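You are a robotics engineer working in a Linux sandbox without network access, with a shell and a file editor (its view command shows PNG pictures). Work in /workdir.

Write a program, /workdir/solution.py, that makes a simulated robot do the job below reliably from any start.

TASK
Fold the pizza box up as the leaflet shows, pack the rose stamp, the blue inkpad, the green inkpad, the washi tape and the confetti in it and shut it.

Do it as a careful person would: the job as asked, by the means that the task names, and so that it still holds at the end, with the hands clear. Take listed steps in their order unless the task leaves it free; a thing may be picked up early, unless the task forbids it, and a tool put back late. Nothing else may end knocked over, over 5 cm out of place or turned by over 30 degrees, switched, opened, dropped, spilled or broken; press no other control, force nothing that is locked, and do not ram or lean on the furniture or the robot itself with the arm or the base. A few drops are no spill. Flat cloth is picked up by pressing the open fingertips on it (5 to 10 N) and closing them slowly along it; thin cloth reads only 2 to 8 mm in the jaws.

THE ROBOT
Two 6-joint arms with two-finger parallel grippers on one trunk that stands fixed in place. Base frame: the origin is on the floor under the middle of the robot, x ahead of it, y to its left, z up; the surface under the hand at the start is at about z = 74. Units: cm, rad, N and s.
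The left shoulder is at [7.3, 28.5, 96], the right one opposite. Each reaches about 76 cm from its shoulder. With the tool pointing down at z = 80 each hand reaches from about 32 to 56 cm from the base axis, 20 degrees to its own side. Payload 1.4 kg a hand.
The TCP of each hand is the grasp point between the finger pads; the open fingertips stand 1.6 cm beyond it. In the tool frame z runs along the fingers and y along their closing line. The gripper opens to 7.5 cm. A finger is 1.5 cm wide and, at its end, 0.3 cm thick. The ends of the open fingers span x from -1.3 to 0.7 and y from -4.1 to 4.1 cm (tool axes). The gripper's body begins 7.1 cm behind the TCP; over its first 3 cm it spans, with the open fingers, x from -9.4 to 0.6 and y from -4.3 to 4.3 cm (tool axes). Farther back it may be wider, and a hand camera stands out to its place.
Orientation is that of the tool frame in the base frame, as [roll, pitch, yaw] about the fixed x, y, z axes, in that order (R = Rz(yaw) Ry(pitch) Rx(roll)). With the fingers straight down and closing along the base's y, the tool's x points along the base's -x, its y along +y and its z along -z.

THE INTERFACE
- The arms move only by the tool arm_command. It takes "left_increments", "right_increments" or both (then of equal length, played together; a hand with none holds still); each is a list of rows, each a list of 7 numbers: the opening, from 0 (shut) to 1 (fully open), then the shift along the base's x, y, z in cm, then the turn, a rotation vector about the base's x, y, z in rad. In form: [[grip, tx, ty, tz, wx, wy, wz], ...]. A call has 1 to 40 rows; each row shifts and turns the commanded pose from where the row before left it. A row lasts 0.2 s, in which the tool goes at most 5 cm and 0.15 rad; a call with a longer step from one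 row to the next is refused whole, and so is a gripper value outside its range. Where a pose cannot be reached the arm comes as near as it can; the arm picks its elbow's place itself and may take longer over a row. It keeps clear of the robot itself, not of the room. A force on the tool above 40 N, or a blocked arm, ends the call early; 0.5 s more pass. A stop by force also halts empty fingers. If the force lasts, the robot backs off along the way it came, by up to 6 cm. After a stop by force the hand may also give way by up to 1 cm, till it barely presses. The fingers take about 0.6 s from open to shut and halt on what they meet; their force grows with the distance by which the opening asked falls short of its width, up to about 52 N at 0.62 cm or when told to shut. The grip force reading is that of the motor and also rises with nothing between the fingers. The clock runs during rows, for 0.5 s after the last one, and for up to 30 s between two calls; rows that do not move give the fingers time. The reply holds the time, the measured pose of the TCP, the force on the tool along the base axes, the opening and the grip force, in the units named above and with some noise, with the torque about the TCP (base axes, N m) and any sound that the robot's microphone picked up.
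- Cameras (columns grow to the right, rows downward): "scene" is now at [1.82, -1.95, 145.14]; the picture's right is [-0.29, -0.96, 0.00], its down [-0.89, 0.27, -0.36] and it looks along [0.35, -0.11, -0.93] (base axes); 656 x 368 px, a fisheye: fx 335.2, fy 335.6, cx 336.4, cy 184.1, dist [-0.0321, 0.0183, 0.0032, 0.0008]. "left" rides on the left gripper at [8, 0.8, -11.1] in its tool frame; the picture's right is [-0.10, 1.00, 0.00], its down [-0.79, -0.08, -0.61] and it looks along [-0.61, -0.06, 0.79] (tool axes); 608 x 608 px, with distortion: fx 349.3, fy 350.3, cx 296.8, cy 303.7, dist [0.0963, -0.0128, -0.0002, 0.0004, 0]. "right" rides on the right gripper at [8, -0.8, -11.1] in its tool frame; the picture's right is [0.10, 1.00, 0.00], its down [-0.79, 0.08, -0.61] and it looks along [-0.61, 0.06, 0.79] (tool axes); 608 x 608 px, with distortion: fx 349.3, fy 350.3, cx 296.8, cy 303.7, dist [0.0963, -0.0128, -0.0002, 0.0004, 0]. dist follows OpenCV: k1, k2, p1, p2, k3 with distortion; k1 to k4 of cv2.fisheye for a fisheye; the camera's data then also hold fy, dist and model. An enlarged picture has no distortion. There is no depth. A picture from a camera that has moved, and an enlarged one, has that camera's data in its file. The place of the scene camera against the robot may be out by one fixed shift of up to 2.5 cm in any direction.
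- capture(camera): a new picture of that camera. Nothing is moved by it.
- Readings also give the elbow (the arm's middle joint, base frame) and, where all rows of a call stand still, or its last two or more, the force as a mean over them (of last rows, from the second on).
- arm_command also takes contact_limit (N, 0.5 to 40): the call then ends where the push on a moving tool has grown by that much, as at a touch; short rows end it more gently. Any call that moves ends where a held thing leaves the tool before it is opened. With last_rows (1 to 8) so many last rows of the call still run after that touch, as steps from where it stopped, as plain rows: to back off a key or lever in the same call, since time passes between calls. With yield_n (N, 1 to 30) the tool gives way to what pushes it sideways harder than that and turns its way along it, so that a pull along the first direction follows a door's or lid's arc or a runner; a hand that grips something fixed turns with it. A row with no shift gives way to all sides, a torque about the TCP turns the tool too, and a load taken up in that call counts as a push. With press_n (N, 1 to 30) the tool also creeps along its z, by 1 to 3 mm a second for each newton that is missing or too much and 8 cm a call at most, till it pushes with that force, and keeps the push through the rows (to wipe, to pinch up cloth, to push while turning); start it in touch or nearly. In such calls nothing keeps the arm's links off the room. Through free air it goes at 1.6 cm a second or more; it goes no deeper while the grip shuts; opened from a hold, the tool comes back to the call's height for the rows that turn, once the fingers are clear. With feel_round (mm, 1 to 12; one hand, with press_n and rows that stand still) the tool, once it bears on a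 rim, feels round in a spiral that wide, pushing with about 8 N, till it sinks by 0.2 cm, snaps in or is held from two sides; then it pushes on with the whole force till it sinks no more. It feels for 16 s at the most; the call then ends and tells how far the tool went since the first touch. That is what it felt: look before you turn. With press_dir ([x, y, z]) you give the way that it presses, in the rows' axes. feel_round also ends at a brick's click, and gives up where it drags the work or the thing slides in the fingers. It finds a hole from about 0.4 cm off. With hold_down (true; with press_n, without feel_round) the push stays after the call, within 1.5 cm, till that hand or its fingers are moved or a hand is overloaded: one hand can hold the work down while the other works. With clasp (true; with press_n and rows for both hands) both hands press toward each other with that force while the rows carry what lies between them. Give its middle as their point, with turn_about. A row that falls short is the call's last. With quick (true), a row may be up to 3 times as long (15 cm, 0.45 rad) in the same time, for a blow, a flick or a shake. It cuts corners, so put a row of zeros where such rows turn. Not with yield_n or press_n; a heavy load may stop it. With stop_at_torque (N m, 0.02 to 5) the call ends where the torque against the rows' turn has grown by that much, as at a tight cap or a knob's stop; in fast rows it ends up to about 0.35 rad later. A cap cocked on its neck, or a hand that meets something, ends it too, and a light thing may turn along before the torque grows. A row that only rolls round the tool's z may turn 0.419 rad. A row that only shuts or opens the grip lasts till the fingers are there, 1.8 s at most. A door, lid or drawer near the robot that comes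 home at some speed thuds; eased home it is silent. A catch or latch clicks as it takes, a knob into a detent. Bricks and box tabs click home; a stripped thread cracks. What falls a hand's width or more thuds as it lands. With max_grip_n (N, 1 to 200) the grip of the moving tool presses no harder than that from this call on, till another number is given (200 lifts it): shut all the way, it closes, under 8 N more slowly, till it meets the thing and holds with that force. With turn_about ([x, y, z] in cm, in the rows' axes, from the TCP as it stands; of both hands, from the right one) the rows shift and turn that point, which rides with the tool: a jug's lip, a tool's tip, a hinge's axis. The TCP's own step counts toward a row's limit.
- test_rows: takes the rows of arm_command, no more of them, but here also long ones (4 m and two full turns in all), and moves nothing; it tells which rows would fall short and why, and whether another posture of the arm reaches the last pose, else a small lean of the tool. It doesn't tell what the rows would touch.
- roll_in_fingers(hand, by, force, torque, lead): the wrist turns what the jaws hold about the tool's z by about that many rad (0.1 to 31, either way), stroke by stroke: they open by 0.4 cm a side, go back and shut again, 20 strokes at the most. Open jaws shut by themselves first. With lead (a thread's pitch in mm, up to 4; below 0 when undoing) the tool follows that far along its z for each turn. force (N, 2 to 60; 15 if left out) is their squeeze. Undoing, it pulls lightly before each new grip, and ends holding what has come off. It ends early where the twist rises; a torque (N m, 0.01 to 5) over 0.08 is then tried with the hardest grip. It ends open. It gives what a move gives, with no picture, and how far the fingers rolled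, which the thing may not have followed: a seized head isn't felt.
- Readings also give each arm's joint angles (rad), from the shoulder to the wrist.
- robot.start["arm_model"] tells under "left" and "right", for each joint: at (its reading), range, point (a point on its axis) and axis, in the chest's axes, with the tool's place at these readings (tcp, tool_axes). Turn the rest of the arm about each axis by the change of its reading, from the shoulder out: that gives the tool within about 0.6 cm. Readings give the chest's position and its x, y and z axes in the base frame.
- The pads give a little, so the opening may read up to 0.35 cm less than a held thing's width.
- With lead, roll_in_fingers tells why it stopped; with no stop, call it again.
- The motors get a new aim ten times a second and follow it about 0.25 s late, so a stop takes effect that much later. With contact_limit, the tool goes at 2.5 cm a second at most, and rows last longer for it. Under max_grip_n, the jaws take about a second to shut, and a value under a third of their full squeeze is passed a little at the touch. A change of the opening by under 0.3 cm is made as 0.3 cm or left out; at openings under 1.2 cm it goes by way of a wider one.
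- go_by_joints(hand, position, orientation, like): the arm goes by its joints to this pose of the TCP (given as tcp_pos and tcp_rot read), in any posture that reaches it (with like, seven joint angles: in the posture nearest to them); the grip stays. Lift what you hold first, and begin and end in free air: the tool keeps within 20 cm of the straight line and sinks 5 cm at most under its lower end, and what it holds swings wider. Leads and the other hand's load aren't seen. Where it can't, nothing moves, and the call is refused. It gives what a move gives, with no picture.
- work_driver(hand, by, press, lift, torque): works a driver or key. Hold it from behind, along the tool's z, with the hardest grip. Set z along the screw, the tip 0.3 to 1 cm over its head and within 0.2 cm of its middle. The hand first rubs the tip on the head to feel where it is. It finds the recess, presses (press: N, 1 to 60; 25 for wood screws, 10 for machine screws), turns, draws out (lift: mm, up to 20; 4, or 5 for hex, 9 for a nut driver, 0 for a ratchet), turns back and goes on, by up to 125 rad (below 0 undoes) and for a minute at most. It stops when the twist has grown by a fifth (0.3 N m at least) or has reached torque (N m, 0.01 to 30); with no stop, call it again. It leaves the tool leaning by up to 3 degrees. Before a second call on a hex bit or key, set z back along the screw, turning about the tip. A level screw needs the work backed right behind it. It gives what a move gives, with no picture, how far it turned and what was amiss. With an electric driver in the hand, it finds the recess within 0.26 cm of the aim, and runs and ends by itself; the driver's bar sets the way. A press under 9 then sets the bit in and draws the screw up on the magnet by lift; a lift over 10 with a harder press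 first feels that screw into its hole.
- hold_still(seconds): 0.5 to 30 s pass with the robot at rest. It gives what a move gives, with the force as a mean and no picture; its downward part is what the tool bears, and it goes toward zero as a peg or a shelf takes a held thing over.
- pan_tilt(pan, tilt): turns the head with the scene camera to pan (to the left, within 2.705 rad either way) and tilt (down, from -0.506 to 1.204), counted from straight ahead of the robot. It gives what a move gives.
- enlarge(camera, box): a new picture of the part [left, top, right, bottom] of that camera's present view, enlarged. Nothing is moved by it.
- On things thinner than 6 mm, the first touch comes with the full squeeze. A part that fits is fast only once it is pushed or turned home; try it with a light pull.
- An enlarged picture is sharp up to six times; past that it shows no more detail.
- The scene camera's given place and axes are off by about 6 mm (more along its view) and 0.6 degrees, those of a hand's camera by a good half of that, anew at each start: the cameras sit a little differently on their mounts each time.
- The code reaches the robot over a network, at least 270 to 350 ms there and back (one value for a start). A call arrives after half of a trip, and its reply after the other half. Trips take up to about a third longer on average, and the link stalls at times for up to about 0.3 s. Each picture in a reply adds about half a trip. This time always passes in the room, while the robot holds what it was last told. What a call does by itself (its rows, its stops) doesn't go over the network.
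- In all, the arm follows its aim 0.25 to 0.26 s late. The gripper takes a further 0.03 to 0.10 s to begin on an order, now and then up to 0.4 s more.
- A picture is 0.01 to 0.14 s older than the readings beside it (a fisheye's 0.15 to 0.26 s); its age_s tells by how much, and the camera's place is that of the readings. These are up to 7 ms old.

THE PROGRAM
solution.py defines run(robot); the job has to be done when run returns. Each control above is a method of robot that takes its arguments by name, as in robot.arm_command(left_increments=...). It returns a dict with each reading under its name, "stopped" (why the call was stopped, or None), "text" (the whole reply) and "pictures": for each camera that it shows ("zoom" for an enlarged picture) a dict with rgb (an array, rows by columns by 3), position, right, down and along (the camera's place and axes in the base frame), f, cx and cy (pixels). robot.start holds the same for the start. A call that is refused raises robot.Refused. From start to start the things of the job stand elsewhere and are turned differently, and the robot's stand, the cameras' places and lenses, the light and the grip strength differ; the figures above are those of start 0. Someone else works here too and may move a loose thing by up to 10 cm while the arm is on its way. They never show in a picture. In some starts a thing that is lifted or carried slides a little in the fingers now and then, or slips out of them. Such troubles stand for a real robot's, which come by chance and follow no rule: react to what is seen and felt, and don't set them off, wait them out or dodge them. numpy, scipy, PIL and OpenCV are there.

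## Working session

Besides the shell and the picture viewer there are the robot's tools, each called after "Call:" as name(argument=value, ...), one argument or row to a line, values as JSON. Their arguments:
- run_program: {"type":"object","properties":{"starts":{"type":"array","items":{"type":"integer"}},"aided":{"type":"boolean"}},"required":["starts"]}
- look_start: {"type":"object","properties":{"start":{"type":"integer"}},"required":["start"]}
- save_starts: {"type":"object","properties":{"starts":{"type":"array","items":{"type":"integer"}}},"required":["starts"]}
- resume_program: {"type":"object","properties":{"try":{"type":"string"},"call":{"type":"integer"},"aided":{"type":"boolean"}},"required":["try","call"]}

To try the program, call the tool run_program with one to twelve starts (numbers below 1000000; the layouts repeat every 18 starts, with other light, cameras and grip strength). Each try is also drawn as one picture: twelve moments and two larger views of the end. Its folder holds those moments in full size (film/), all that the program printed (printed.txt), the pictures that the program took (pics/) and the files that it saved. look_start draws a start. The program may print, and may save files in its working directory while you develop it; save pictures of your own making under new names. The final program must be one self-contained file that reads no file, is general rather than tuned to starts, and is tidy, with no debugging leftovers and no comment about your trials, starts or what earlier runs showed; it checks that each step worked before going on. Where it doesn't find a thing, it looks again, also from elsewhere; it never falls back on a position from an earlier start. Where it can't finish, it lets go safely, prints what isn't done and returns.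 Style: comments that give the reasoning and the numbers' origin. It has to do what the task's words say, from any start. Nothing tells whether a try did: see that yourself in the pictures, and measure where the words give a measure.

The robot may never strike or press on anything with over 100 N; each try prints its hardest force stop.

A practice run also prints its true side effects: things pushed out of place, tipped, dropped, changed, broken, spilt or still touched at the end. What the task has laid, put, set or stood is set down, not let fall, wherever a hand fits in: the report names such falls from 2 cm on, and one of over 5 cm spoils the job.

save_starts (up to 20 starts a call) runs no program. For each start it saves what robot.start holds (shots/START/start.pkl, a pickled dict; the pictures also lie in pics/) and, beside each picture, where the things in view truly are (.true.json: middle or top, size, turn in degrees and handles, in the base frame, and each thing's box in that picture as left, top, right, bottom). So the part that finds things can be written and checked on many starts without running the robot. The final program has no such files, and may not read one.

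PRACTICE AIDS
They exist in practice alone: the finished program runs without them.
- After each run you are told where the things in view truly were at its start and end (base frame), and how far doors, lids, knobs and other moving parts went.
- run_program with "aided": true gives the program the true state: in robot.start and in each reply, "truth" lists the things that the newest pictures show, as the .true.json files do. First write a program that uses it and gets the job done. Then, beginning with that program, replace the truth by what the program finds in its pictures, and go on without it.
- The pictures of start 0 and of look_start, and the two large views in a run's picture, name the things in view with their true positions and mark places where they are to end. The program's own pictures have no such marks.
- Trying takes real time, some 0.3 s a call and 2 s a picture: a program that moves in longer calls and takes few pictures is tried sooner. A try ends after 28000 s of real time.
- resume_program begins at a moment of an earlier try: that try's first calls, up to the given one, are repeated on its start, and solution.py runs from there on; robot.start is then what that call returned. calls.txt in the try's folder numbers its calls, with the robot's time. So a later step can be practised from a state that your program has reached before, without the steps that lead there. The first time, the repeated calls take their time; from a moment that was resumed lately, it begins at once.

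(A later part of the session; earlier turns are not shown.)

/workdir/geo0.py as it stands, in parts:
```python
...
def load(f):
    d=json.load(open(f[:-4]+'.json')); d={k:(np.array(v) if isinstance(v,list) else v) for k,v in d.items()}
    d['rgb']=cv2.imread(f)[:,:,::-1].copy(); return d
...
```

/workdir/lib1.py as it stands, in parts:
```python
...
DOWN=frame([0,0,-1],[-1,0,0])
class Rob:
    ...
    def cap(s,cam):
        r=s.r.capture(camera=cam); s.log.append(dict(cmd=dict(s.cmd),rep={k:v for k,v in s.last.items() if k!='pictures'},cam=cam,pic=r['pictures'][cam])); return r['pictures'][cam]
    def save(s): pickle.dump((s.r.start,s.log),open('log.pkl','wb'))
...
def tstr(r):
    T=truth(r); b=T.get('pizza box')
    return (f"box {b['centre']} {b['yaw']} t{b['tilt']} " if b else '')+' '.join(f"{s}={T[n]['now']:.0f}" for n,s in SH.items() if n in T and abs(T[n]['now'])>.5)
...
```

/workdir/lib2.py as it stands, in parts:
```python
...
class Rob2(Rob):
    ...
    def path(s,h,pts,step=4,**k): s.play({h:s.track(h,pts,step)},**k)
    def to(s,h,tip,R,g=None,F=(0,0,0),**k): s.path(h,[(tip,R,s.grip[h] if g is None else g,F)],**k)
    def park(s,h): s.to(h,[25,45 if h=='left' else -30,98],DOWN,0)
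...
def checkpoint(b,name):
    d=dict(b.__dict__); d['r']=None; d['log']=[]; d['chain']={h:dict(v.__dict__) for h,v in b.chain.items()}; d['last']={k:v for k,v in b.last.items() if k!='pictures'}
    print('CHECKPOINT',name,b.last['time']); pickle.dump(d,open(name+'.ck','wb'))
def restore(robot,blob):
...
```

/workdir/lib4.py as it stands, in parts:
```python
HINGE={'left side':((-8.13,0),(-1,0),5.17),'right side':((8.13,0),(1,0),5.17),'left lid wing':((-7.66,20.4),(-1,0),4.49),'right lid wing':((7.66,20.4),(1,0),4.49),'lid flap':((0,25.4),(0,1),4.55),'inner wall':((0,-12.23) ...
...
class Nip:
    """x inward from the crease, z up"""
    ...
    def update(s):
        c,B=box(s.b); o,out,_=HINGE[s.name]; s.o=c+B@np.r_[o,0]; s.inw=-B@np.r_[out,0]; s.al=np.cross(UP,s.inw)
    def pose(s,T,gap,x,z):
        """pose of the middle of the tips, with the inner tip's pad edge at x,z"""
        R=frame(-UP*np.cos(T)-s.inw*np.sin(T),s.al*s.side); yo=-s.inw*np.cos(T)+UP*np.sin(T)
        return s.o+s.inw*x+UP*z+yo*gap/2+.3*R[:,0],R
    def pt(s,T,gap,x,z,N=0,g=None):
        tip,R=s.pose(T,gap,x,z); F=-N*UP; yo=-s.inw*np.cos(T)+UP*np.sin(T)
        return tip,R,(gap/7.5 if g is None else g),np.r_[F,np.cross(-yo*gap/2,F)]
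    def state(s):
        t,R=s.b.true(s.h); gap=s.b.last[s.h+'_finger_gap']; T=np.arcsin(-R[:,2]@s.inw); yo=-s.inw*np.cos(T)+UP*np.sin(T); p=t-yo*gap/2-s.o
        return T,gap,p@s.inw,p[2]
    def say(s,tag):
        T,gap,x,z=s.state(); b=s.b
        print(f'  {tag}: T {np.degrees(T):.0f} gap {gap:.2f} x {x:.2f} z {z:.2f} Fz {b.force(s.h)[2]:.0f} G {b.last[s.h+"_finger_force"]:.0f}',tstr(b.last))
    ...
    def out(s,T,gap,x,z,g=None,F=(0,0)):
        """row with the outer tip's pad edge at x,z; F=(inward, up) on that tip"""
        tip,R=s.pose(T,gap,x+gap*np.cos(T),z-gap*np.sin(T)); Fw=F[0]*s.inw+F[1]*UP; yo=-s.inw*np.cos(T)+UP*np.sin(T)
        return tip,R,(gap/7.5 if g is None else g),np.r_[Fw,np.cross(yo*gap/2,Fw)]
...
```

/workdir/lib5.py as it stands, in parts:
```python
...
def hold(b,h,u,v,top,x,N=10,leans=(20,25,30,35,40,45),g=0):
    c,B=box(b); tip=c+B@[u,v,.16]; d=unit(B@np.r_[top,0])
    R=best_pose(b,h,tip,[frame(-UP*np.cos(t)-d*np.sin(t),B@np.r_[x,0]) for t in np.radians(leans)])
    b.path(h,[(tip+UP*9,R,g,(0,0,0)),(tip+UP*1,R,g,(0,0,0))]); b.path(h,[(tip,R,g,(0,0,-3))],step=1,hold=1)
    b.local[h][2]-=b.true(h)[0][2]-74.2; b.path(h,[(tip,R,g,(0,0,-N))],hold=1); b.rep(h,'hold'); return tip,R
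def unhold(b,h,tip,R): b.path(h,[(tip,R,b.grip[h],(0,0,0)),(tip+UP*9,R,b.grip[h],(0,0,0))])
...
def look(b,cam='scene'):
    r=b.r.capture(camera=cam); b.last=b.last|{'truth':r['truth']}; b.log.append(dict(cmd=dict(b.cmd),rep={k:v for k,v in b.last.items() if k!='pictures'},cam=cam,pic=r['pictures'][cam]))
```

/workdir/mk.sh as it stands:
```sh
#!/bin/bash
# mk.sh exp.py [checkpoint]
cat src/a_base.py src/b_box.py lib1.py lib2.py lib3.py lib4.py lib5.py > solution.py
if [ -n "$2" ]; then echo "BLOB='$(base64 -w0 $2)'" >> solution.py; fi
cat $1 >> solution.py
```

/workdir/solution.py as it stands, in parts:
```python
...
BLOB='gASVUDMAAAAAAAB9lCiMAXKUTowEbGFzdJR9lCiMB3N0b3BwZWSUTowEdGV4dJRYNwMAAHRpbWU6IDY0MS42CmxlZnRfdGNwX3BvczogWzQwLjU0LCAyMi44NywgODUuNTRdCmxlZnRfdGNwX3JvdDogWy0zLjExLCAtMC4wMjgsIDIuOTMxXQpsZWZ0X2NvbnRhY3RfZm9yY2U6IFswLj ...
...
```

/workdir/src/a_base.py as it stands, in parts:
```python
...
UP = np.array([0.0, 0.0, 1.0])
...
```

View /workdir/runs/019_start16/film.png

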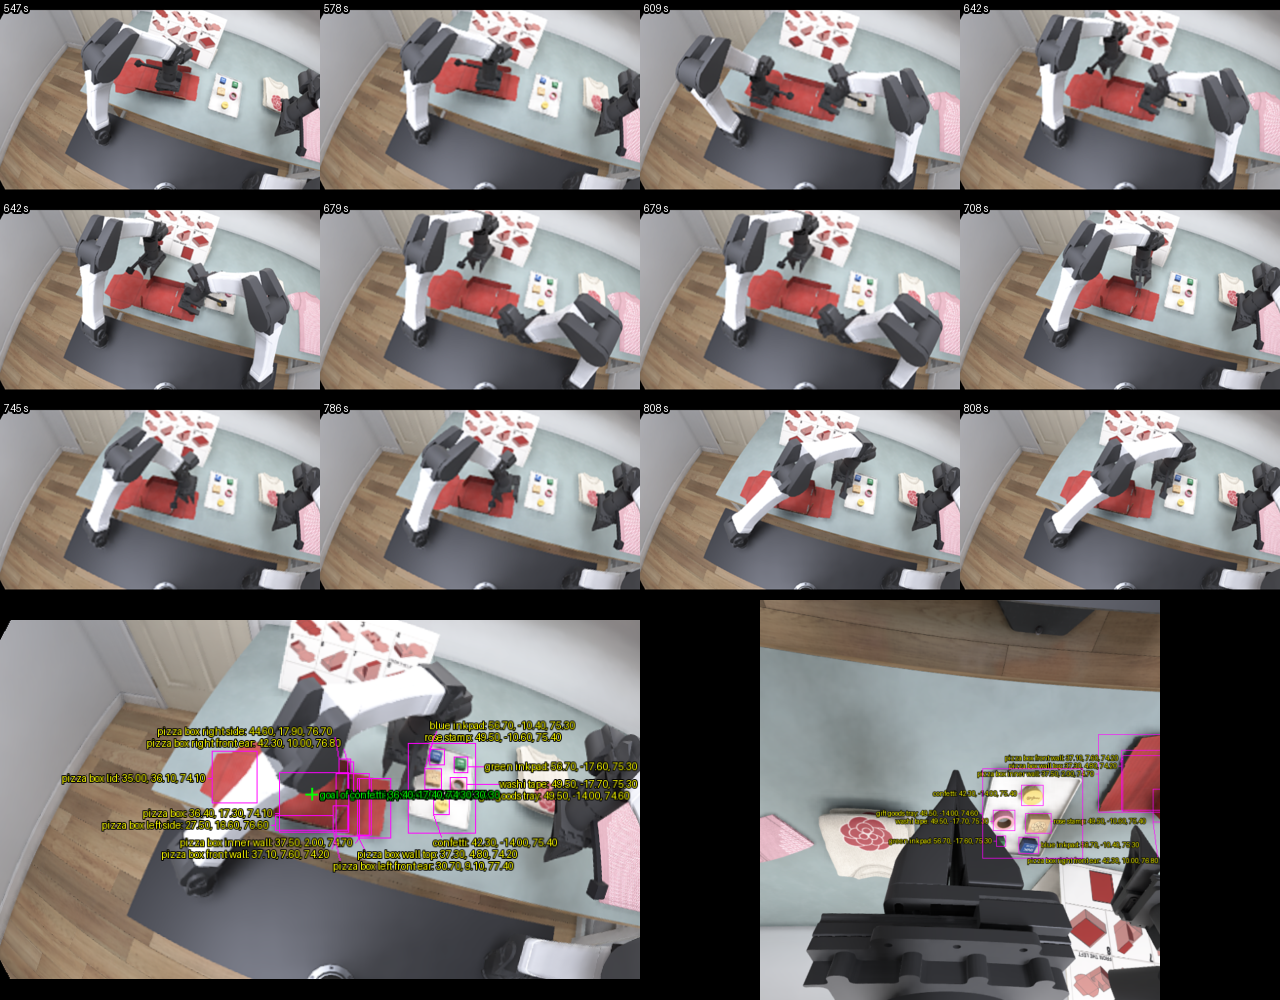

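```bash
cd /workdir; tail -60 runs/019_start16/printed.txt; ls runs/019_start16 runs/019_start16/film; tail -5 runs/019_start16/calls.txt; grep -n "707.4\|787.1\|807.3" runs/019_start16/calls.txt; ls w; cat shots/16/pics/000_scene.true.json | python3 -c "
import json,sys
for t in json.load(sys.stdin): print(t)" | cut -c1-420
```

```text
hold right t 650.4 p [42.7  -3.55 75.57] err [0.47 1.23 3.  ] rerr [ 3.86 -0.34 -0.84] F [-3.  -0.6  8.2] gap 0.0
left front ear [[0.66, 0.0, -1.0], [-54.0, 0.0, 1.0], [0.66, 12.0, -1.0], [-54.0, 12.0, 1.0], [0.66, 24.0, -1.0], [-54.0, 24.0, 1.0]] 0 -1
 pinch 0.15 box [36.7, 15.1, 74.1] 0.0 t0 LS=90 RS=88 RFE=-7 LBE=71
 rolled 0.15 box [36.4, 15.0, 74.3] 1.0 t1 LS=89 RS=88 LFE=140 RFE=-7 LBE=71 FW=1
 free box [36.4, 15.0, 74.1] 1.0 t0 LS=73 RS=88 LFE=73 RFE=-7 LBE=71
hold right t 682.1 p [29.75 -3.28 75.4 ] err [2.23 2.18 2.65] rerr [ 4.82 -5.55  0.04] F [-1.6 -1.2  9.8] gap 0.0
right front ear [[-29.35, 0.0, -1.0], [-0.65, 0.0, 1.0], [-29.35, 12.0, -1.0], [0.18, 12.0, 1.0], [-29.35, 24.0, -1.0], [0.39, 24.0, 1.0]] 12 1
 pinch 0.15 box [36.5, 15.1, 74.1] 1.0 t0 LS=73 RS=90 LFE=73 RFE=12 RBE=70
 rolled 0.15 box [36.7, 15.0, 74.3] 0.0 t1 LS=73 RS=90 LFE=73 RFE=138 RBE=70 FW=-2 IW=1 BW=1
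 free box [36.6, 15.0, 74.2] 0.0 t0 LS=73 RS=88 LFE=73 RFE=72 LBE=71 RBE=70 FW=-1
CHECKPOINT ears 707.4
inner wall [(np.float64(0.13809996564836383), 1), (np.float64(125.1131457426807), -1)]
lift 0
  local [ 0.    0.   -0.77]
  shut: T -1 gap 6.45 x 0.53 z 0.07 Fz 14 G 9 box [36.7, 14.8, 74.1] 0.0 t0 LS=73 RS=88 LFE=73 RFE=72 RBE=70 WT=1
  tilt: T 24 gap 4.02 x 0.41 z -0.03 Fz 16 G 0 box [36.7, 14.7, 74.1] 0.0 t0 LS=72 RS=89 LFE=72 RFE=86 RBE=70 WT=2 IW=-1
  free: T 13 gap 7.47 x 0.88 z 6.74 Fz -1 G 0 box [36.9, 15.2, 74.1] 2.0 t0 LS=72 RS=88 LFE=72 RFE=72 LBE=70 WT=2 IW=-1
lift 1
  shut: T -1 gap 6.24 x 0.34 z 0.06 Fz 15 G 5 box [36.9, 14.9, 74.1] 2.0 t0 LS=72 RS=88 LFE=72 RFE=72 RBE=70 WT=3 IW=-1
  tilt: T 26 gap 5.58 x 0.32 z -0.05 Fz 14 G 6 box [36.9, 15.0, 74.1] 2.0 t0 LS=72 RS=88 LFE=72 RFE=81 RBE=70 WT=18 IW=15
NOTE ['stopped in row 2 (left hand): the held thing left the tool; the commanded pose is now the measured one']
  free: T 14 gap 7.50 x 0.24 z 6.82 Fz -0 G 0 box [37.0, 15.5, 74.1] 3.0 t0 LS=72 RS=88 LFE=72 RFE=72 LBE=70 WT=3
lift 2
  shut: T -1 gap 6.03 x 0.19 z 0.05 Fz 16 G 11 box [37.0, 15.3, 74.1] 3.0 t0 LS=72 RS=88 LFE=72 RFE=72 RBE=70 WT=4 IW=1
  tilt: T 26 gap 5.07 x 0.11 z 0.01 Fz 14 G 12 box [37.0, 15.7, 74.1] 3.0 t0 LS=72 RS=88 LFE=72 RFE=72 RBE=70 WT=16 IW=17
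  free: T 14 gap 7.50 x 0.16 z 6.80 Fz -1 G 0 box [36.9, 16.0, 74.1] 3.0 t0 LS=72 RS=88 LFE=72 RFE=72 RBE=70 WT=4 IW=2
lift 3
  shut: T -2 gap 6.30 x 0.44 z 0.06 Fz 15 G 6 box [36.9, 15.8, 74.1] 3.0 t0 LS=72 RS=88 LFE=72 RFE=72 RBE=70 WT=4 IW=2
  tilt: T 26 gap 5.25 x 0.30 z -0.02 Fz 15 G 3 box [37.0, 16.2, 74.1] 4.0 t0 LS=72 RS=88 LFE=72 RFE=77 RBE=69 WT=20 IW=16
  free: T 14 gap 7.47 x 0.54 z 6.66 Fz -2 G 0 box [36.9, 16.7, 74.1] 4.0 t0 LS=72 RS=88 LFE=72 RFE=72 LBE=70 WT=5 IW=3
CHECKPOINT lifted 787.1
  astride: T -14 gap 2.40 x -3.59 z 1.06 Fz 1 G 0 box [36.9, 16.7, 74.1] 4.0 t0 LS=72 RS=88 LFE=72 RFE=72 RBE=69 WT=5 IW=3
  pinched: T -15 gap 0.00 x -1.26 z 4.92 Fz -1 G 33 box [36.4, 17.3, 74.1] 4.0 t0 LS=72 RS=88 LFE=72 RFE=72 RBE=69 FW=1 WT=6 IW=4
  tilt: T -0 gap 0.00 x 0.03 z 5.14 Fz 0 G 33 box [36.4, 17.3, 74.1] 4.0 t0 LS=72 RS=88 LFE=72 RFE=72 LBE=70 RBE=69 FW=1 WT=6 IW=4
  tilt: T 40 gap 0.00 x 3.22 z 4.31 Fz 0 G 33 box [36.4, 17.3, 74.1] 4.0 t0 LS=72 RS=88 LFE=72 RFE=72 LBE=70 RBE=69 FW=1 WT=6 IW=4
  tilt: T 40 gap 0.00 x 3.32 z 3.81 Fz -3 G 34 box [36.4, 17.3, 74.1] 4.0 t0 LS=72 RS=88 LFE=72 RFE=72 LBE=70 RBE=69 FW=1 WT=6 IW=4
  tilt: T -14 gap 0.00 x -1.32 z 5.32 Fz 0 G 33 box [36.4, 17.3, 74.1] 4.0 t0 LS=72 RS=88 LFE=72 RFE=72 RBE=69 FW=1 WT=6 IW=4
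  open: T -14 gap 3.99 x 0.47 z 5.84 Fz 0 G 0 box [36.4, 17.3, 74.1] 4.0 t0 LS=72 RS=88 LFE=72 RFE=72 RBE=69 FW=1 WT=6 IW=4
unreachable left [37.62  2.15 86.5 ] 2.28 [0.73 1.05 0.68 1.54 1.75 0.81]
clipped left [ 0.    0.    0.   -0.04  0.    0.  ]
  away: T -10 gap 3.99 x -2.76 z 9.81 Fz -1 G 0 box [36.4, 17.3, 74.1] 4.0 t0 LS=72 RS=88 LFE=72 RFE=72 RBE=69 FW=1 WT=6 IW=4
box [36.4, 17.3, 74.1] 4.0 t0 LS=72 RS=88 LFE=72 RFE=72 FW=1 WT=6 IW=4
CHECKPOINT prefold 807.3
runs/019_start16:
calls.txt
ears.ck
film
film.png
lifted.ck
log.pkl
pics
prefold.ck
printed.txt
solution.py

runs/019_start16/film:
00_547s.png
01_578s.png
02_609s.png
03_642s.png
04_642s.png
05_679s.png
06_679s.png
07_708s.png
08_745s.png
09_786s.png
10_808s.png
11_808s.png
311 800.5 s arm_command
312 803.9 s arm_command
313 805.8 s arm_command
314 807.3 s arm_command
315 807.7 s capture
266:266 707.4 s arm_command
304:304 787.1 s arm_command
314:314 807.3 s arm_command
blank.png
cal.pkl
m.png
m0.png
m1.png
time_s
things
```

```bash
cd /workdir; cat >> lib5.py <<'EOF'
HINGE['front wall']=((0,-7.06),(0,-1),5.17)
def dvec(phi): phi=np.radians(phi); return np.array([-np.cos(phi),np.sin(phi)])
def nvec(phi): phi=np.radians(phi); return np.array([np.sin(phi),np.cos(phi)])
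def flap_pt(f,a,r): return np.array([0,.08])+5.17*dvec(f)+.58*dvec(f+a/2)+r*dvec(f+a)-.08*nvec(f+a)
def two(n,inner,outer,Fi=(0,0),Fo=(0,0),g=None):
    d=np.array(inner)-outer; gap=np.hypot(*d); T=-np.arctan2(d[1],d[0]); tip,R=n.pose(T,gap,*inner)
    W=lambda f:f[0]*n.inw+f[1]*UP
    return tip,R,(gap/7.5 if g is None else g),np.r_[W(Fi)+W(Fo),np.cross(W(d/2),W(Fi)-W(Fo))]
EOF
cat > e11.py <<'EOF'
def run(robot):
    b=restore(robot,BLOB); look(b)
    hp=hold(b,'left',0,2,[0,1],[-1,0],N=18,leans=(30,35,40))
    n=Nip(b,'right','front wall',Tmax=-.8); r=np.radians
    def S(f,a,s,T,F=(0,0)):
        beta=104+T; E=flap_pt(f,a,5.09)
        p=E-s*dvec(beta) if f+a<beta else flap_pt(f,a,5.09-s)
        p=p-.3*np.array([np.cos(r(T)),-np.sin(r(T))])
        return n.out(r(T),0,p[0],max(p[1],.2),0,F)
    T=r(-38)
    b.path('right',[n.out(T,0,-12.5,6)]); b.cap('right'); n.update()
    b.path('right',[n.out(T,0,-12.5,1),n.out(T,0,-12.5,.2,F=(0,-4))],step=2,hold=1); b.local['right'][2]-=n.state()[3]-.2; print(b.local); n.say('down')
    b.path('right',[n.out(T,0,-12.5,.2),S(1,8,.6,-38,(2,0))],step=1,hold=1); n.say('edge')
    b.path('right',[S(5,12,.8,-38,(3,0)),S(10,16,1,-40,(3,1))],step=1); n.say('1'); b.cap('right')
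    b.path('right',[S(20,22,1.2,-45,(2,1)),S(35,28,1.3,-50,(2,1))],step=1.5); n.say('2'); b.cap('right')
    b.path('right',[S(50,32,1.3,-55,(2.5,.5)),S(65,35,1.3,-55,(3,0)),S(80,38,1.3,-55,(3,0))],step=1.5); n.say('3'); b.cap('right')
    checkpoint(b,'swept')
    i=flap_pt(80,38,3.8)
    b.path('right',[n.pt(r(-55),g,i[0],i[1]) for g in (2,4,6)],hold=1); n.say('open')
    for f,a,rr,z in [(88,55,3.8,3.8),(91,75,3.7,3.8),(91,100,3.5,3.6),(91,125,3.3,3.0),(91,150,3.1,2.5),(91,170,3,2.2)]:
        b.path('right',[two(n,flap_pt(f,a,rr),np.array([-.08,z]),4*nvec(f+a),(5,0))],step=1.5,hold=1); n.say(f'w{a}'); b.cap('right')
    b.path('right',[two(n,(.66,2.2),np.array([-.08,2.2]),g=0)],hold=4,kw=dict(max_grip_n=40)); n.say('shut')
    b.path('right',[n.pt(0,4,2.3,2.2)],hold=2); b.path('right',[n.pt(0,4,2.3,9)]); n.say('free')
    unhold(b,'left',*hp); b.park('left'); b.park('right'); look(b); print(tstr(b.last))
    checkpoint(b,'front'); b.save()
EOF
./mk.sh e11.py runs/019_start16/lifted.ck
```

```text
(no output)
```

Call:
resume_program(
  try="019_start16",
  call=304,
  aided=true,
)

```text
start 16: the program ran to its end; ended at 838 s after 34 calls; force stops 0; side effects: none; picture: runs/020_start16/film.png
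truly, at the start (base frame, cm): pizza box middle [42.8, 14.5, 74.1], turned 0.0 degrees; rose stamp middle [49.5, -10.6, 75.4], turned -85.0 degrees; blue inkpad middle [56.7, -10.4, 75.3], turned -94.0 degrees; green inkpad middle [56.7, -17.6, 75.3], turned -86.0 degrees; washi tape middle [49.5, -17.7, 75.3], turned -90.0 degrees; confetti middle [42.3, -14.0, 75.4], turned -90.0 degrees; pizza box left front ear middle [32.2, 4.8, 74.1], turned to -0.0 degrees (shut 90.0, open 0.0); pizza box left side middle [32.1, 14.5, 74.1], turned to -0.0 degrees (shut 90.0, open 0.0); pizza box front wall middle [42.8, 4.8, 74.1], turned to -0.0 degrees (shut 90.0, open 0.0); pizza box wall top middle [42.8, 2.0, 74.1], turned to -0.0 degrees (shut 90.0, open 0.0); pizza box inner wall middle [42.8, -0.8, 74.1], turned to -0.0 degrees (shut 90.0, open 0.0); pizza box left back ear middle [32.2, 24.1, 74.1], turned to 0.0 degrees (shut 90.0, open 0.0); pizza box back wall middle [42.8, 24.1, 74.1], turned to -0.0 degrees (shut 90.0, open 0.0); pizza box right front ear middle [53.5, 4.8, 74.1], turned to -0.0 degrees (shut 90.0, open 0.0); pizza box right side middle [53.6, 14.5, 74.1], turned to -0.0 degrees (shut 90.0, open 0.0); pizza box left lid wing middle [33.2, 33.7, 74.1], turned to 0.0 degrees (shut 90.0, open 0.0)
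truly, at the end (base frame, cm): pizza box middle [37.1, 19.4, 74.1], turned 5.0 degrees; rose stamp middle [49.5, -10.6, 75.4], turned -85.0 degrees; pizza box inside top [37.0, 19.5, 74.2], turned 5.0 degrees; blue inkpad middle [56.7, -10.4, 75.3], turned -94.0 degrees; green inkpad middle [56.7, -17.6, 75.3], turned -86.0 degrees; washi tape middle [49.5, -17.7, 75.3], turned -90.0 degrees; confetti middle [42.3, -14.0, 75.4], turned -90.0 degrees; pizza box left lid wing middle [25.8, 37.7, 74.2], turned to 0.9 degrees (shut 90.0, open 0.0); pizza box left back ear middle [29.5, 26.6, 77.6], turned to 69.6 degrees (shut 90.0, open 0.0); pizza box lid middle [35.5, 38.2, 74.1], turned to -0.0 degrees (shut 90.0, open 0.0); pizza box lid flap middle [34.8, 46.9, 74.1], turned to 0.0 degrees (shut 90.0, open 0.0); pizza box right back ear middle [43.0, 28.1, 77.3], turned to 60.7 degrees (shut 90.0, open 0.0); pizza box back wall middle [36.3, 29.0, 74.1], turned to 0.0 degrees (shut 90.0, open 0.0); pizza box right lid wing middle [45.1, 39.3, 74.1], turned to 0.6 degrees (shut 90.0, open 0.0); pizza box left side middle [27.8, 18.6, 76.4], turned to 63.1 degrees (shut 90.0, open 0.0); pizza box right side middle [46.0, 20.1, 76.6], turned to 70.9 degrees (shut 90.0, open 0.0)
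truly, parts that move: pizza box left front ear turns from 90 (shut) to 0 (open) degrees: -0 at the start, -0.2 to 140 on the way, 72.9 at the end; pizza box left side turns from 90 (shut) to 0 (open) degrees: -0 at the start, -0 to 89.5 on the way, 63.1 at the end; pizza box front wall turns from 90 (shut) to 0 (open) degrees: -0 at the start, -2.2 to 95.8 on the way, 55 at the end; pizza box wall top turns from 90 (shut) to 0 (open) degrees: -0 at the start, -0.1 to 19.5 on the way, 7.1 at the end; pizza box inner wall turns from 90 (shut) to 0 (open) degrees: -0 at the start, -0.9 to 17 on the way, 5 at the end; pizza box left back ear turns from 90 (shut) to 0 (open) degrees: 0 at the start, 0 to 70.8 on the way, 69.6 at the end; pizza box back wall turns from 90 (shut) to 0 (open) degrees: -0 at the start, -1.2 to 0.7 on the way, 0 at the end; pizza box right front ear turns from 90 (shut) to 0 (open) degrees: -0 at the start, -7.1 to 138 on the way, 75.2 at the end
hold left t 793.5 p [37.31 20.36 75.74] err [ 2.14 -2.25  3.56] rerr [-8.18 -3.42  0.22] F [-1.8 -0.7 19.5] gap 0.0
front wall [(np.float64(0.14792817835210437), 1), (np.float64(759.3468053707381), -1)]
{'left': array([ 0.  ,  0.  , -0.92]), 'right': array([0.  , 0.  , 0.24])}
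  down: T -36 gap 0.00 x -13.15 z 0.20 Fz 5 G 40 box [36.9, 16.7, 74.1] 4.0 t0 LS=72 RS=83 RFE=72 LBE=70 RBE=63 WT=5 IW=3
  edge: T -39 gap 0.00 x -10.33 z 0.70 Fz 1 G 39 box [36.9, 16.7, 74.1] 4.0 t0 LS=72 RS=83 RFE=72 LBE=70 RBE=63 WT=5 IW=3
  1: T -41 gap 0.00 x -9.79 z 2.46 Fz -1 G 39 box [36.9, 16.7, 74.1] 4.0 t0 LS=72 RS=83 RFE=72 LBE=70 RBE=62 FW=4 WT=10 IW=8
  2: T -50 gap 0.00 x -6.67 z 6.72 Fz -2 G 40 box [36.9, 16.7, 74.1] 4.0 t0 LS=72 RS=83 RFE=72 LBE=70 RBE=62 FW=28 WT=19 IW=15
  3: T -56 gap 0.00 x 1.22 z 9.62 Fz 1 G 39 box [36.9, 16.7, 74.1] 4.0 t0 RS=76 LFE=87 RFE=88 LBE=70 RBE=61 FW=84 WT=14 IW=11
CHECKPOINT swept 807.9
  open: T -55 gap 5.97 x 0.76 z 9.98 Fz 4 G 0 box [36.9, 16.7, 74.1] 4.0 t0 RS=76 LFE=74 RFE=80 LBE=70 RBE=61 FW=57 WT=7 IW=5
  w55: T -57 gap 5.34 x 3.97 z 9.78 Fz 5 G 0 box [36.9, 16.7, 74.1] 4.0 t0 RS=76 LFE=104 RFE=114 LBE=70 RBE=61 FW=96 WT=5 IW=3
NOTE ['stopped in row 4 (right hand): the held thing left the tool; the commanded pose is now the measured one']
  w75: T -40 gap 4.92 x 6.04 z 8.92 Fz 0 G 0 box [36.5, 21.2, 74.2] 4.0 t0 LS=64 RS=70 LFE=80 RFE=82 RBE=61 FW=63 WT=7 IW=4
  w100: T -21 gap 4.23 x 5.45 z 4.25 Fz 0 G 0 box [36.5, 22.2, 74.1] 5.0 t0 LS=64 RS=71 LFE=73 RFE=74 RBE=61 FW=48 WT=6 IW=4
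  w125: T -12 gap 3.42 x 4.42 z 2.77 Fz -0 G 0 box [36.5, 22.2, 74.1] 5.0 t0 LS=64 RS=71 LFE=73 RFE=74 RBE=61 FW=48 WT=6 IW=4
  w150: T -8 gap 2.34 x 3.62 z 2.71 Fz 2 G 1 box [36.6, 21.7, 74.1] 6.0 t0 LS=64 RS=71 LFE=73 RFE=74 RBE=61 FW=51 WT=10 IW=7
  w170: T -10 gap 1.14 x 2.94 z 2.83 Fz 3 G 2 box [36.7, 21.1, 74.1] 5.0 t0 LS=64 RS=71 LFE=73 RFE=76 RBE=61 FW=56 WT=12 IW=8
  shut: T -3 gap 0.18 x 1.39 z 3.41 Fz 4 G 52 box [37.4, 18.0, 74.1] 4.0 t0 RS=71 LFE=88 RFE=88 LBE=70 RBE=61 FW=86 WT=2 IW=1
unreachable right [37.07  9.94 82.76] 3.22 [0.85 1.24 0.43 1.43 1.57 0.78]
  free: T -1 gap 3.96 x 1.79 z 7.79 Fz -1 G 0 box [37.1, 19.2, 74.1] 5.0 t0 LS=63 RS=71 LFE=73 RFE=75 RBE=61 FW=56 WT=7 IW=5
NOTE ['left hand out of reach, approached as far as the arm can: row 9 (row 9: joint 4 at its end (1 is at the shoulder); short by 3.5 cm and 0.052 rad)']
box [37.1, 19.4, 74.1] 5.0 t0 LS=63 RS=71 LBE=70 RBE=61 LW=1 RW=1
CHECKPOINT front 837.1
```

```bash
cd /workdir; python3 - <<'EOF'
s=open('e11.py').read()
s=s.replace("hold(b,'left',0,2,[0,1],[-1,0],N=18,leans=(30,35,40))","hold(b,'left',-2.5,.8,[0,1],[-1,0],N=20,leans=(20,25,30))")
s=s.replace("S(20,22,1.2,-45,(2,1)),S(35,28,1.3,-50,(2,1))","S(20,22,1.5,-48,(2,1)),S(35,28,2,-55,(2,1))")
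s=s.replace("S(50,32,1.3,-55,(2.5,.5)),S(65,35,1.3,-55,(3,0)),S(80,38,1.3,-55,(3,0))","S(50,32,2.2,-58,(2.5,.5)),S(65,35,2.2,-58,(3,0)),S(85,38,2.2,-58,(3,0))")
s=s.replace("i=flap_pt(80,38,3.8)","i=flap_pt(85,38,2.9)")
s=s.replace("[n.pt(r(-55),g,i[0],i[1]) for g in (2,4,6)]","[two(n,i,i+g*np.array([-.53,-.85]),(3,-1)) for g in (1,2,3,4,5)]")
s=s.replace("[(88,55,3.8,3.8),(91,75,3.7,3.8),(91,100,3.5,3.6),(91,125,3.3,3.0),(91,150,3.1,2.5),(91,170,3,2.2)]","[(88,55,3,3.8),(91,75,3,3.8),(91,100,3,3.6),(91,125,3,3.0),(91,150,3,2.5),(91,170,3,2.2)]")
s=s.replace("4*nvec(f+a),(5,0)","3*nvec(f+a),(2+a/40,0)")
s=s.replace("b.path('right',[n.pt(0,4,2.3,9)])","b.path('right',[n.pt(-.3,4,1.3,8)])")
open('e11.py','w').write(s)
EOF
./mk.sh e11.py runs/019_start16/lifted.ck
```

```text
(no output)
```

Call:
resume_program(
  try="019_start16",
  call=304,
  aided=true,
)

```text
start 16: the program ran to its end; ended at 837 s after 34 calls; force stops 0; side effects: none; picture: runs/021_start16/film.png
truly, at the start (base frame, cm): pizza box middle [42.8, 14.5, 74.1], turned 0.0 degrees; rose stamp middle [49.5, -10.6, 75.4], turned -85.0 degrees; blue inkpad middle [56.7, -10.4, 75.3], turned -94.0 degrees; green inkpad middle [56.7, -17.6, 75.3], turned -86.0 degrees; washi tape middle [49.5, -17.7, 75.3], turned -90.0 degrees; confetti middle [42.3, -14.0, 75.4], turned -90.0 degrees; pizza box left front ear middle [32.2, 4.8, 74.1], turned to -0.0 degrees (shut 90.0, open 0.0); pizza box left side middle [32.1, 14.5, 74.1], turned to -0.0 degrees (shut 90.0, open 0.0); pizza box front wall middle [42.8, 4.8, 74.1], turned to -0.0 degrees (shut 90.0, open 0.0); pizza box wall top middle [42.8, 2.0, 74.1], turned to -0.0 degrees (shut 90.0, open 0.0); pizza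 box inner wall middle [42.8, -0.8, 74.1], turned to -0.0 degrees (shut 90.0, open 0.0); pizza box left back ear middle [32.2, 24.1, 74.1], turned to 0.0 degrees (shut 90.0, open 0.0); pizza box back wall middle [42.8, 24.1, 74.1], turned to -0.0 degrees (shut 90.0, open 0.0); pizza box right front ear middle [53.5, 4.8, 74.1], turned to -0.0 degrees (shut 90.0, open 0.0); pizza box right side middle [53.6, 14.5, 74.1], turned to -0.0 degrees (shut 90.0, open 0.0); pizza box left lid wing middle [33.2, 33.7, 74.1], turned to 0.0 degrees (shut 90.0, open 0.0)
truly, at the end (base frame, cm): pizza box middle [36.9, 16.6, 74.1], turned 4.0 degrees; rose stamp middle [49.5, -10.6, 75.4], turned -85.0 degrees; pizza box inside top [36.8, 16.8, 74.3], turned 4.0 degrees; blue inkpad middle [56.7, -10.4, 75.3], turned -94.0 degrees; green inkpad middle [56.7, -17.6, 75.3], turned -86.0 degrees; washi tape middle [49.5, -17.7, 75.3], turned -90.0 degrees; confetti middle [42.3, -14.0, 75.4], turned -90.0 degrees; pizza box left lid wing middle [26.0, 35.1, 74.2], turned to 1.0 degrees (shut 90.0, open 0.0); pizza box lid flap middle [35.1, 44.2, 74.1], turned to 0.0 degrees (shut 90.0, open 0.0); pizza box lid middle [35.7, 35.4, 74.1], turned to -0.0 degrees (shut 90.0, open 0.0); pizza box left back ear middle [30.0, 23.9, 77.4], turned to 69.8 degrees (shut 90.0, open 0.0); pizza box back wall middle [36.2, 26.2, 74.1], turned to 0.0 degrees (shut 90.0, open 0.0); pizza box right lid wing middle [45.3, 36.4, 74.1], turned to 0.6 degrees (shut 90.0, open 0.0); pizza box right back ear middle [41.9, 24.7, 76.8], turned to 69.4 degrees (shut 90.0, open 0.0); pizza box left side middle [28.0, 16.0, 76.6], turned to 72.3 degrees (shut 90.0, open 0.0); gift goods tray middle [49.5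, -14.0, 74.6], turned -90.0 degrees
truly, parts that move: pizza box left front ear turns from 90 (shut) to 0 (open) degrees: -0 at the start, -0 to 71.7 on the way, 71.7 at the end; pizza box left side turns from 90 (shut) to 0 (open) degrees: -0 at the start, -0 to 72.3 on the way, 72.3 at the end; pizza box front wall turns from 90 (shut) to 0 (open) degrees: -0 at the start, -0 to -0 on the way, 0 at the end; pizza box wall top turns from 90 (shut) to 0 (open) degrees: -0 at the start, -0 to 4.7 on the way, 4.6 at the end; pizza box inner wall turns from 90 (shut) to 0 (open) degrees: -0 at the start, -0 to 3 on the way, 3 at the end; pizza box left back ear turns from 90 (shut) to 0 (open) degrees: 0 at the start, 0 to 69.8 on the way, 69.8 at the end; pizza box back wall turns from 90 (shut) to 0 (open) degrees: -0 at the start, -0 to 0.1 on the way, 0 at the end; pizza box right front ear turns from 90 (shut) to 0 (open) degrees: -0 at the start, -0 to 72.2 on the way, 66.7 at the end
hold left t 793.2 p [34.14 18.4  75.74] err [ 1.59 -2.44  3.34] rerr [-7.92 -1.46  1.52] F [-1.1 -0.6 22.1] gap 0.0
front wall [(np.float64(0.14792817835210437), 1), (np.float64(759.3468053707381), -1)]
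{'left': array([ 0.  ,  0.  , -0.51]), 'right': array([0.  , 0.  , 0.23])}
  down: T -36 gap 0.00 x -13.13 z 0.20 Fz 5 G 39 box [36.9, 16.7, 74.1] 4.0 t0 LS=72 RS=88 LFE=72 LBE=70 RBE=69 WT=5 IW=3
  edge: T -39 gap 0.00 x -10.30 z 0.79 Fz 1 G 40 box [36.9, 16.7, 74.1] 4.0 t0 LS=72 RS=88 LFE=72 LBE=70 RBE=69 WT=5 IW=3
  1: T -43 gap 0.00 x -9.10 z 2.92 Fz 0 G 40 box [36.9, 16.7, 74.1] 4.0 t0 LS=72 RS=88 LFE=72 LBE=70 RBE=69 WT=5 IW=3
  2: T -56 gap 0.00 x -5.79 z 6.56 Fz -1 G 39 box [36.9, 16.7, 74.1] 4.0 t0 LS=72 LFE=72 RFE=72 LBE=70 RBE=69 WT=5 IW=3
  3: T -59 gap 0.00 x 1.64 z 8.98 Fz 1 G 40 box [36.9, 16.7, 74.1] 4.0 t0 LS=72 RS=88 LFE=72 RFE=72 LBE=70 RBE=69 WT=5
CHECKPOINT swept 807.9
  open: T -58 gap 5.07 x 1.67 z 8.45 Fz -3 G 0 box [36.9, 16.7, 74.1] 4.0 t0 LS=72 LFE=72 RFE=72 LBE=70 RBE=69 WT=5 IW=3
  w55: T -57 gap 4.77 x 3.09 z 7.74 Fz 1 G 0 box [36.9, 16.7, 74.1] 4.0 t0 LS=72 LFE=72 RFE=72 LBE=70 RBE=69 WT=5 IW=3
  w75: T -40 gap 4.47 x 4.32 z 6.54 Fz 0 G 0 box [36.9, 16.7, 74.1] 4.0 t0 LS=72 RS=88 LFE=72 RFE=72 LBE=70 RBE=69 WT=5
  w100: T -25 gap 3.87 x 4.82 z 5.15 Fz 1 G 0 box [36.9, 16.7, 74.1] 4.0 t0 LS=72 RS=88 LFE=72 RFE=72 LBE=70 RBE=69 WT=5
  w125: T -18 gap 3.27 x 4.58 z 3.89 Fz 1 G 0 box [36.9, 16.7, 74.1] 4.0 t0 LS=72 RS=88 LFE=72 RFE=72 LBE=70 RBE=69 WT=5
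  w150: T -12 gap 2.28 x 4.07 z 3.20 Fz 1 G 0 box [36.9, 16.7, 74.1] 4.0 t0 LS=72 RS=88 LFE=72 RFE=72 LBE=70 RBE=69 WT=5
  w170: T -11 gap 1.26 x 3.55 z 3.04 Fz -0 G 0 box [36.9, 16.7, 74.1] 4.0 t0 LS=72 RS=88 LFE=72 RFE=72 LBE=70 RBE=69 WT=5
  shut: T -1 gap 0.00 x 0.03 z 2.33 Fz 0 G 0 box [36.9, 16.7, 74.1] 4.0 t0 LS=72 LFE=72 RFE=72 LBE=70 RBE=69 WT=5 IW=3
  free: T -16 gap 3.99 x 0.81 z 6.91 Fz -2 G 0 box [36.9, 16.7, 74.1] 4.0 t0 LS=72 LFE=72 RFE=67 LBE=70 RBE=69 WT=5 IW=3
box [36.9, 16.6, 74.1] 4.0 t0 LS=72 LBE=70 RBE=69 LW=1 RW=1
CHECKPOINT front 836.3
```

```bash
cd /workdir; cat > e12.py <<'EOF'
def run(robot):
    b=restore(robot,BLOB); look(b)
    hp=hold(b,'left',-2.5,.8,[0,1],[-1,0],N=20,leans=(20,25,30))
    n=Nip(b,'right','front wall',Tmax=-.8); r=np.radians; first=True
    for gap,T,F in [(0,-2,3),(0,-2,5),(0,4,4),(7.4,0,3),(7.4,0,5),(7.4,5,4),(3,5,4)]:
        T=r(T); o=.3 if gap==0 else 0
        b.path('right',[n.out(T,gap,-12.5,4)]); b.cap('right'); n.update()
        b.path('right',[n.out(T,gap,-12.5,1),n.out(T,gap,-12.5,.1,F=(0,-4))],step=2,hold=1)
        if first: b.local['right'][2]-=n.state()[3]-.05; first=False
        b.path('right',[n.out(T,gap,-12,.05,F=(0,-5)),n.out(T,gap,-10.84-o,.05,F=(F+2,-5))],step=.7,hold=1); n.say(f'edge {gap} {np.degrees(T):.0f} {F}')
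        b.path('right',[n.out(T,gap,-10.84-o,.3,F=(F,0)),n.out(T,gap,-10.7-o,1.6,F=(F,0))],step=.7,hold=1); n.say('   up')
        b.path('right',[n.out(T,gap,-12.5,1.6),n.out(T,gap,-12.5,4)])
    b.save()
EOF
./mk.sh e12.py runs/019_start16/ears.ck
```

```text
(no output)
```

Call:
resume_program(
  try="019_start16",
  call=266,
  aided=true,
)

```text
start 16: the program ran to its end; ended at 786 s after 46 calls; force stops 0; side effects: kit box is still touched; picture: runs/022_start16/film.png
truly, at the start (base frame, cm): pizza box middle [42.8, 14.5, 74.1], turned 0.0 degrees; rose stamp middle [49.5, -10.6, 75.4], turned -85.0 degrees; blue inkpad middle [56.7, -10.4, 75.3], turned -94.0 degrees; green inkpad middle [56.7, -17.6, 75.3], turned -86.0 degrees; washi tape middle [49.5, -17.7, 75.3], turned -90.0 degrees; confetti middle [42.3, -14.0, 75.4], turned -90.0 degrees; pizza box left front ear middle [32.2, 4.8, 74.1], turned to -0.0 degrees (shut 90.0, open 0.0); pizza box left side middle [32.1, 14.5, 74.1], turned to -0.0 degrees (shut 90.0, open 0.0); pizza box front wall middle [42.8, 4.8, 74.1], turned to -0.0 degrees (shut 90.0, open 0.0); pizza box wall top middle [42.8, 2.0, 74.1], turned to -0.0 degrees (shut 90.0, open 0.0); pizza box inner wall middle [42.8, -0.8, 74.1], turned to -0.0 degrees (shut 90.0, open 0.0); pizza box left back ear middle [32.2, 24.1, 74.1], turned to 0.0 degrees (shut 90.0, open 0.0); pizza box back wall middle [42.8, 24.1, 74.1], turned to -0.0 degrees (shut 90.0, open 0.0); pizza box right front ear middle [53.5, 4.8, 74.1], turned to -0.0 degrees (shut 90.0, open 0.0); pizza box right side middle [53.6, 14.5, 74.1], turned to -0.0 degrees (shut 90.0, open 0.0); pizza box left lid wing middle [33.2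, 33.7, 74.1], turned to 0.0 degrees (shut 90.0, open 0.0)
truly, at the end (base frame, cm): pizza box middle [36.4, 15.2, 74.1], turned 1.0 degrees; rose stamp middle [49.5, -10.6, 75.4], turned -85.0 degrees; pizza box inside top [36.4, 15.4, 74.2], turned 1.0 degrees; blue inkpad middle [56.7, -10.4, 75.3], turned -94.0 degrees; green inkpad middle [56.7, -17.6, 75.3], turned -86.0 degrees; washi tape middle [49.5, -17.7, 75.3], turned -90.0 degrees; confetti middle [42.3, -14.0, 75.4], turned -90.0 degrees; pizza box inner wall middle [36.8, -0.1, 74.1], turned to 0.2 degrees (shut 90.0, open 0.0); pizza box left side middle [27.5, 15.0, 76.6], turned to 72.5 degrees (shut 90.0, open 0.0); pizza box left back ear middle [29.9, 22.8, 77.4], turned to 70.6 degrees (shut 90.0, open 0.0); pizza box wall top middle [36.7, 2.7, 74.1], turned to -0.2 degrees (shut 90.0, open 0.0); pizza box back wall middle [36.2, 24.9, 74.1], turned to 0.1 degrees (shut 90.0, open 0.0); pizza box front wall middle [36.6, 5.6, 74.1], turned to 0.0 degrees (shut 90.0, open 0.0); pizza box left front ear middle [30.4, 7.5, 77.4], turned to 72.6 degrees (shut 90.0, open 0.0); pizza box right back ear middle [41.8, 23.1, 76.8], turned to 70.2 degrees (shut 90.0, open 0.0); pizza box right side middle [44.7, 15.4, 76.7], turned to 86.8 degrees (shut 90.0, open 0.0)
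truly, parts that move: pizza box left front ear turns from 90 (shut) to 0 (open) degrees: -0 at the start, -0.2 to 140 on the way, 72.6 at the end; pizza box left side turns from 90 (shut) to 0 (open) degrees: -0 at the start, -0 to 89.5 on the way, 72.5 at the end; pizza box front wall turns from 90 (shut) to 0 (open) degrees: -0 at the start, -0.8 to 4.8 on the way, 0 at the end; pizza box wall top turns from 90 (shut) to 0 (open) degrees: -0 at the start, -0.2 to 2.8 on the way, -0.2 at the end; pizza box inner wall turns from 90 (shut) to 0 (open) degrees: -0 at the start, -0.1 to 2.5 on the way, 0.2 at the end; pizza box left back ear turns from 90 (shut) to 0 (open) degrees: 0 at the start, 0 to 70.8 on the way, 70.6 at the end; pizza box back wall turns from 90 (shut) to 0 (open) degrees: -0 at the start, -1.2 to 0.2 on the way, 0.1 at the end; pizza box right front ear turns from 90 (shut) to 0 (open) degrees: -0 at the start, -7.1 to 141.4 on the way, 73.5 at the end
hold left t 713.1 p [33.99 17.   75.78] err [ 1.72 -2.56  3.42] rerr [-8.16 -1.58  1.47] F [ 2.2 -1.3 18. ] gap 0.0
front wall [(np.float64(0.15705716369575956), 1), (np.float64(779.7850549752052), -1)]
  edge 0 -2 3: T -2 gap 0.00 x -11.52 z 0.07 Fz 5 G 39 box [36.4, 15.2, 74.1] 1.0 t0 LS=73 RS=88 LFE=73 LBE=71 RBE=70
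     up: T -5 gap 0.00 x -9.62 z 1.61 Fz 0 G 39 box [36.4, 15.2, 74.1] 1.0 t0 LS=73 RS=88 LFE=73 LBE=71 RBE=70 WT=1 IW=1
  edge 0 -2 5: T -4 gap 0.00 x -10.26 z 0.08 Fz 4 G 39 box [36.4, 15.2, 74.1] 1.0 t0 LS=73 RS=88 LFE=73 LBE=71 RBE=70 WT=1 IW=1
     up: T -4 gap 0.00 x -10.19 z 1.25 Fz -1 G 39 box [36.4, 15.2, 74.1] 1.0 t0 LS=73 RS=88 LFE=73 LBE=71 RBE=70 FW=5 WT=3 IW=2
  edge 0 4 4: T 2 gap 0.00 x -10.37 z 0.07 Fz 4 G 39 box [36.4, 15.2, 74.1] 1.0 t0 LS=73 RS=88 LFE=73 LBE=71 RBE=70 WT=1 IW=1
     up: T 2 gap 0.00 x -10.28 z 1.15 Fz -1 G 39 box [36.4, 15.2, 74.1] 1.0 t0 LS=73 RS=88 LFE=73 LBE=71 RBE=70 FW=4 WT=3 IW=2
  edge 7.4 0 3: T -2 gap 7.41 x -2.66 z 0.35 Fz 4 G 1 box [36.4, 15.2, 74.1] 1.0 t0 LS=73 LFE=73 RFE=74 LBE=71 RBE=70 IW=1
     up: T -2 gap 7.41 x -2.65 z 1.21 Fz -2 G 1 box [36.4, 15.2, 74.1] 1.0 t0 LS=73 LFE=73 RFE=74 LBE=71 RBE=70 FW=4 WT=2 IW=1
  edge 7.4 0 5: T -2 gap 7.44 x -2.47 z 0.37 Fz 6 G 3 box [36.4, 15.2, 74.1] 1.0 t0 LS=72 LFE=73 RFE=73 LBE=71 RBE=70 WT=1 IW=1
     up: T -2 gap 7.41 x -2.53 z 1.24 Fz -0 G 2 box [36.4, 15.2, 74.1] 1.0 t0 LS=72 LFE=73 RFE=73 LBE=71 RBE=70 FW=4 WT=2 IW=2
  edge 7.4 5 4: T -0 gap 7.41 x -0.98 z 0.41 Fz 5 G 2 box [36.4, 15.2, 74.1] 1.0 t0 LS=72 LFE=73 RFE=87 LBE=71 RBE=70
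     up: T -0 gap 7.38 x -0.77 z 1.02 Fz -1 G 0 box [36.4, 15.2, 74.1] 1.0 t0 LS=72 LFE=73 RFE=89 LBE=71 RBE=70
  edge 3 5 4: T 1 gap 2.97 x -6.06 z 0.32 Fz 5 G 0 box [36.4, 15.2, 74.1] 1.0 t0 LS=72 LFE=73 RFE=74 LBE=71 RBE=70
     up: T -0 gap 3.00 x -5.41 z 1.27 Fz -0 G 0 box [36.4, 15.2, 74.1] 1.0 t0 LS=72 LFE=73 RFE=74 LBE=71 RBE=70
```

```bash
cd /workdir; cat > e13.py <<'EOF'
def run(robot):
    b=restore(robot,BLOB); look(b)
    hp=hold(b,'left',-2.5,.8,[0,1],[-1,0],N=20,leans=(20,25,30))
    n=Nip(b,'right','front wall',Tmax=-.8); r=np.radians
    def S(f,a,s,T,F=(0,0)):
        beta=104+T; E=flap_pt(f,a,5.09)
        p=E-s*dvec(beta) if f+a<beta else flap_pt(f,a,5.09-s)
        p=p-.3*np.array([np.cos(r(T)),-np.sin(r(T))])
        return n.out(r(T),0,p[0],max(p[1],.1),0,F)
    T=r(-2); gap=0; F=5
    b.path('right',[n.out(T,gap,-12.5,4)]); b.cap('right'); n.update()
    b.path('right',[n.out(T,gap,-12.5,1),n.out(T,gap,-12.5,.1,F=(0,-4))],step=2,hold=1)
    b.local['right'][2]-=n.state()[3]-.05
    b.path('right',[n.out(T,gap,-12,.05,F=(0,-5)),n.out(T,gap,-11.14,.05,F=(F+2,-5))],step=.7,hold=1); n.say('edge')
    b.local['right']-=n.inw*(n.state()[2]+10.9); print(b.local)
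    b.path('right',[S(0,2,.1,-4,(F,0)),S(5,12,.3,-12,(F,0)),S(10,20,.6,-25,(F-1,1))],step=1); n.say('1'); b.cap('right')
    b.path('right',[S(20,26,1.2,-40,(3,1)),S(35,30,1.8,-52,(2,1))],step=1.5); n.say('2'); b.cap('right')
    b.path('right',[S(50,32,2.2,-58,(2.5,.5)),S(65,35,2.2,-58,(3,0)),S(85,38,2.2,-58,(3,0))],step=1.5); n.say('3'); b.cap('right')
    checkpoint(b,'swept')
    i=flap_pt(85,38,2.9)
    b.path('right',[two(n,i,i+g*np.array([-.53,-.85]),(3,-1)) for g in (1,2,3,4,5)],hold=1); n.say('open')
    for f,a,rr,z in [(88,55,3,3.8),(91,75,3,3.8),(91,100,3,3.6),(91,125,3,3.0),(91,150,3,2.5),(91,170,3,2.2)]:
        b.path('right',[two(n,flap_pt(f,a,rr),np.array([-.08,z]),3*nvec(f+a),(2+a/40,0))],step=1.5,hold=1); n.say(f'w{a}'); b.cap('right')
    b.path('right',[two(n,(.66,2.2),np.array([-.08,2.2]),g=0)],hold=4,kw=dict(max_grip_n=40)); n.say('shut')
    b.path('right',[n.pt(0,4,2.3,2.2)],hold=2); b.path('right',[n.pt(-.3,4,1.3,8)]); n.say('free')
    unhold(b,'left',*hp); b.to('left',[30,35,92],DOWN); b.park('right'); look(b); print(tstr(b.last))
    checkpoint(b,'front'); b.save()
EOF
./mk.sh e13.py runs/019_start16/ears.ck
```

```text
(no output)
```

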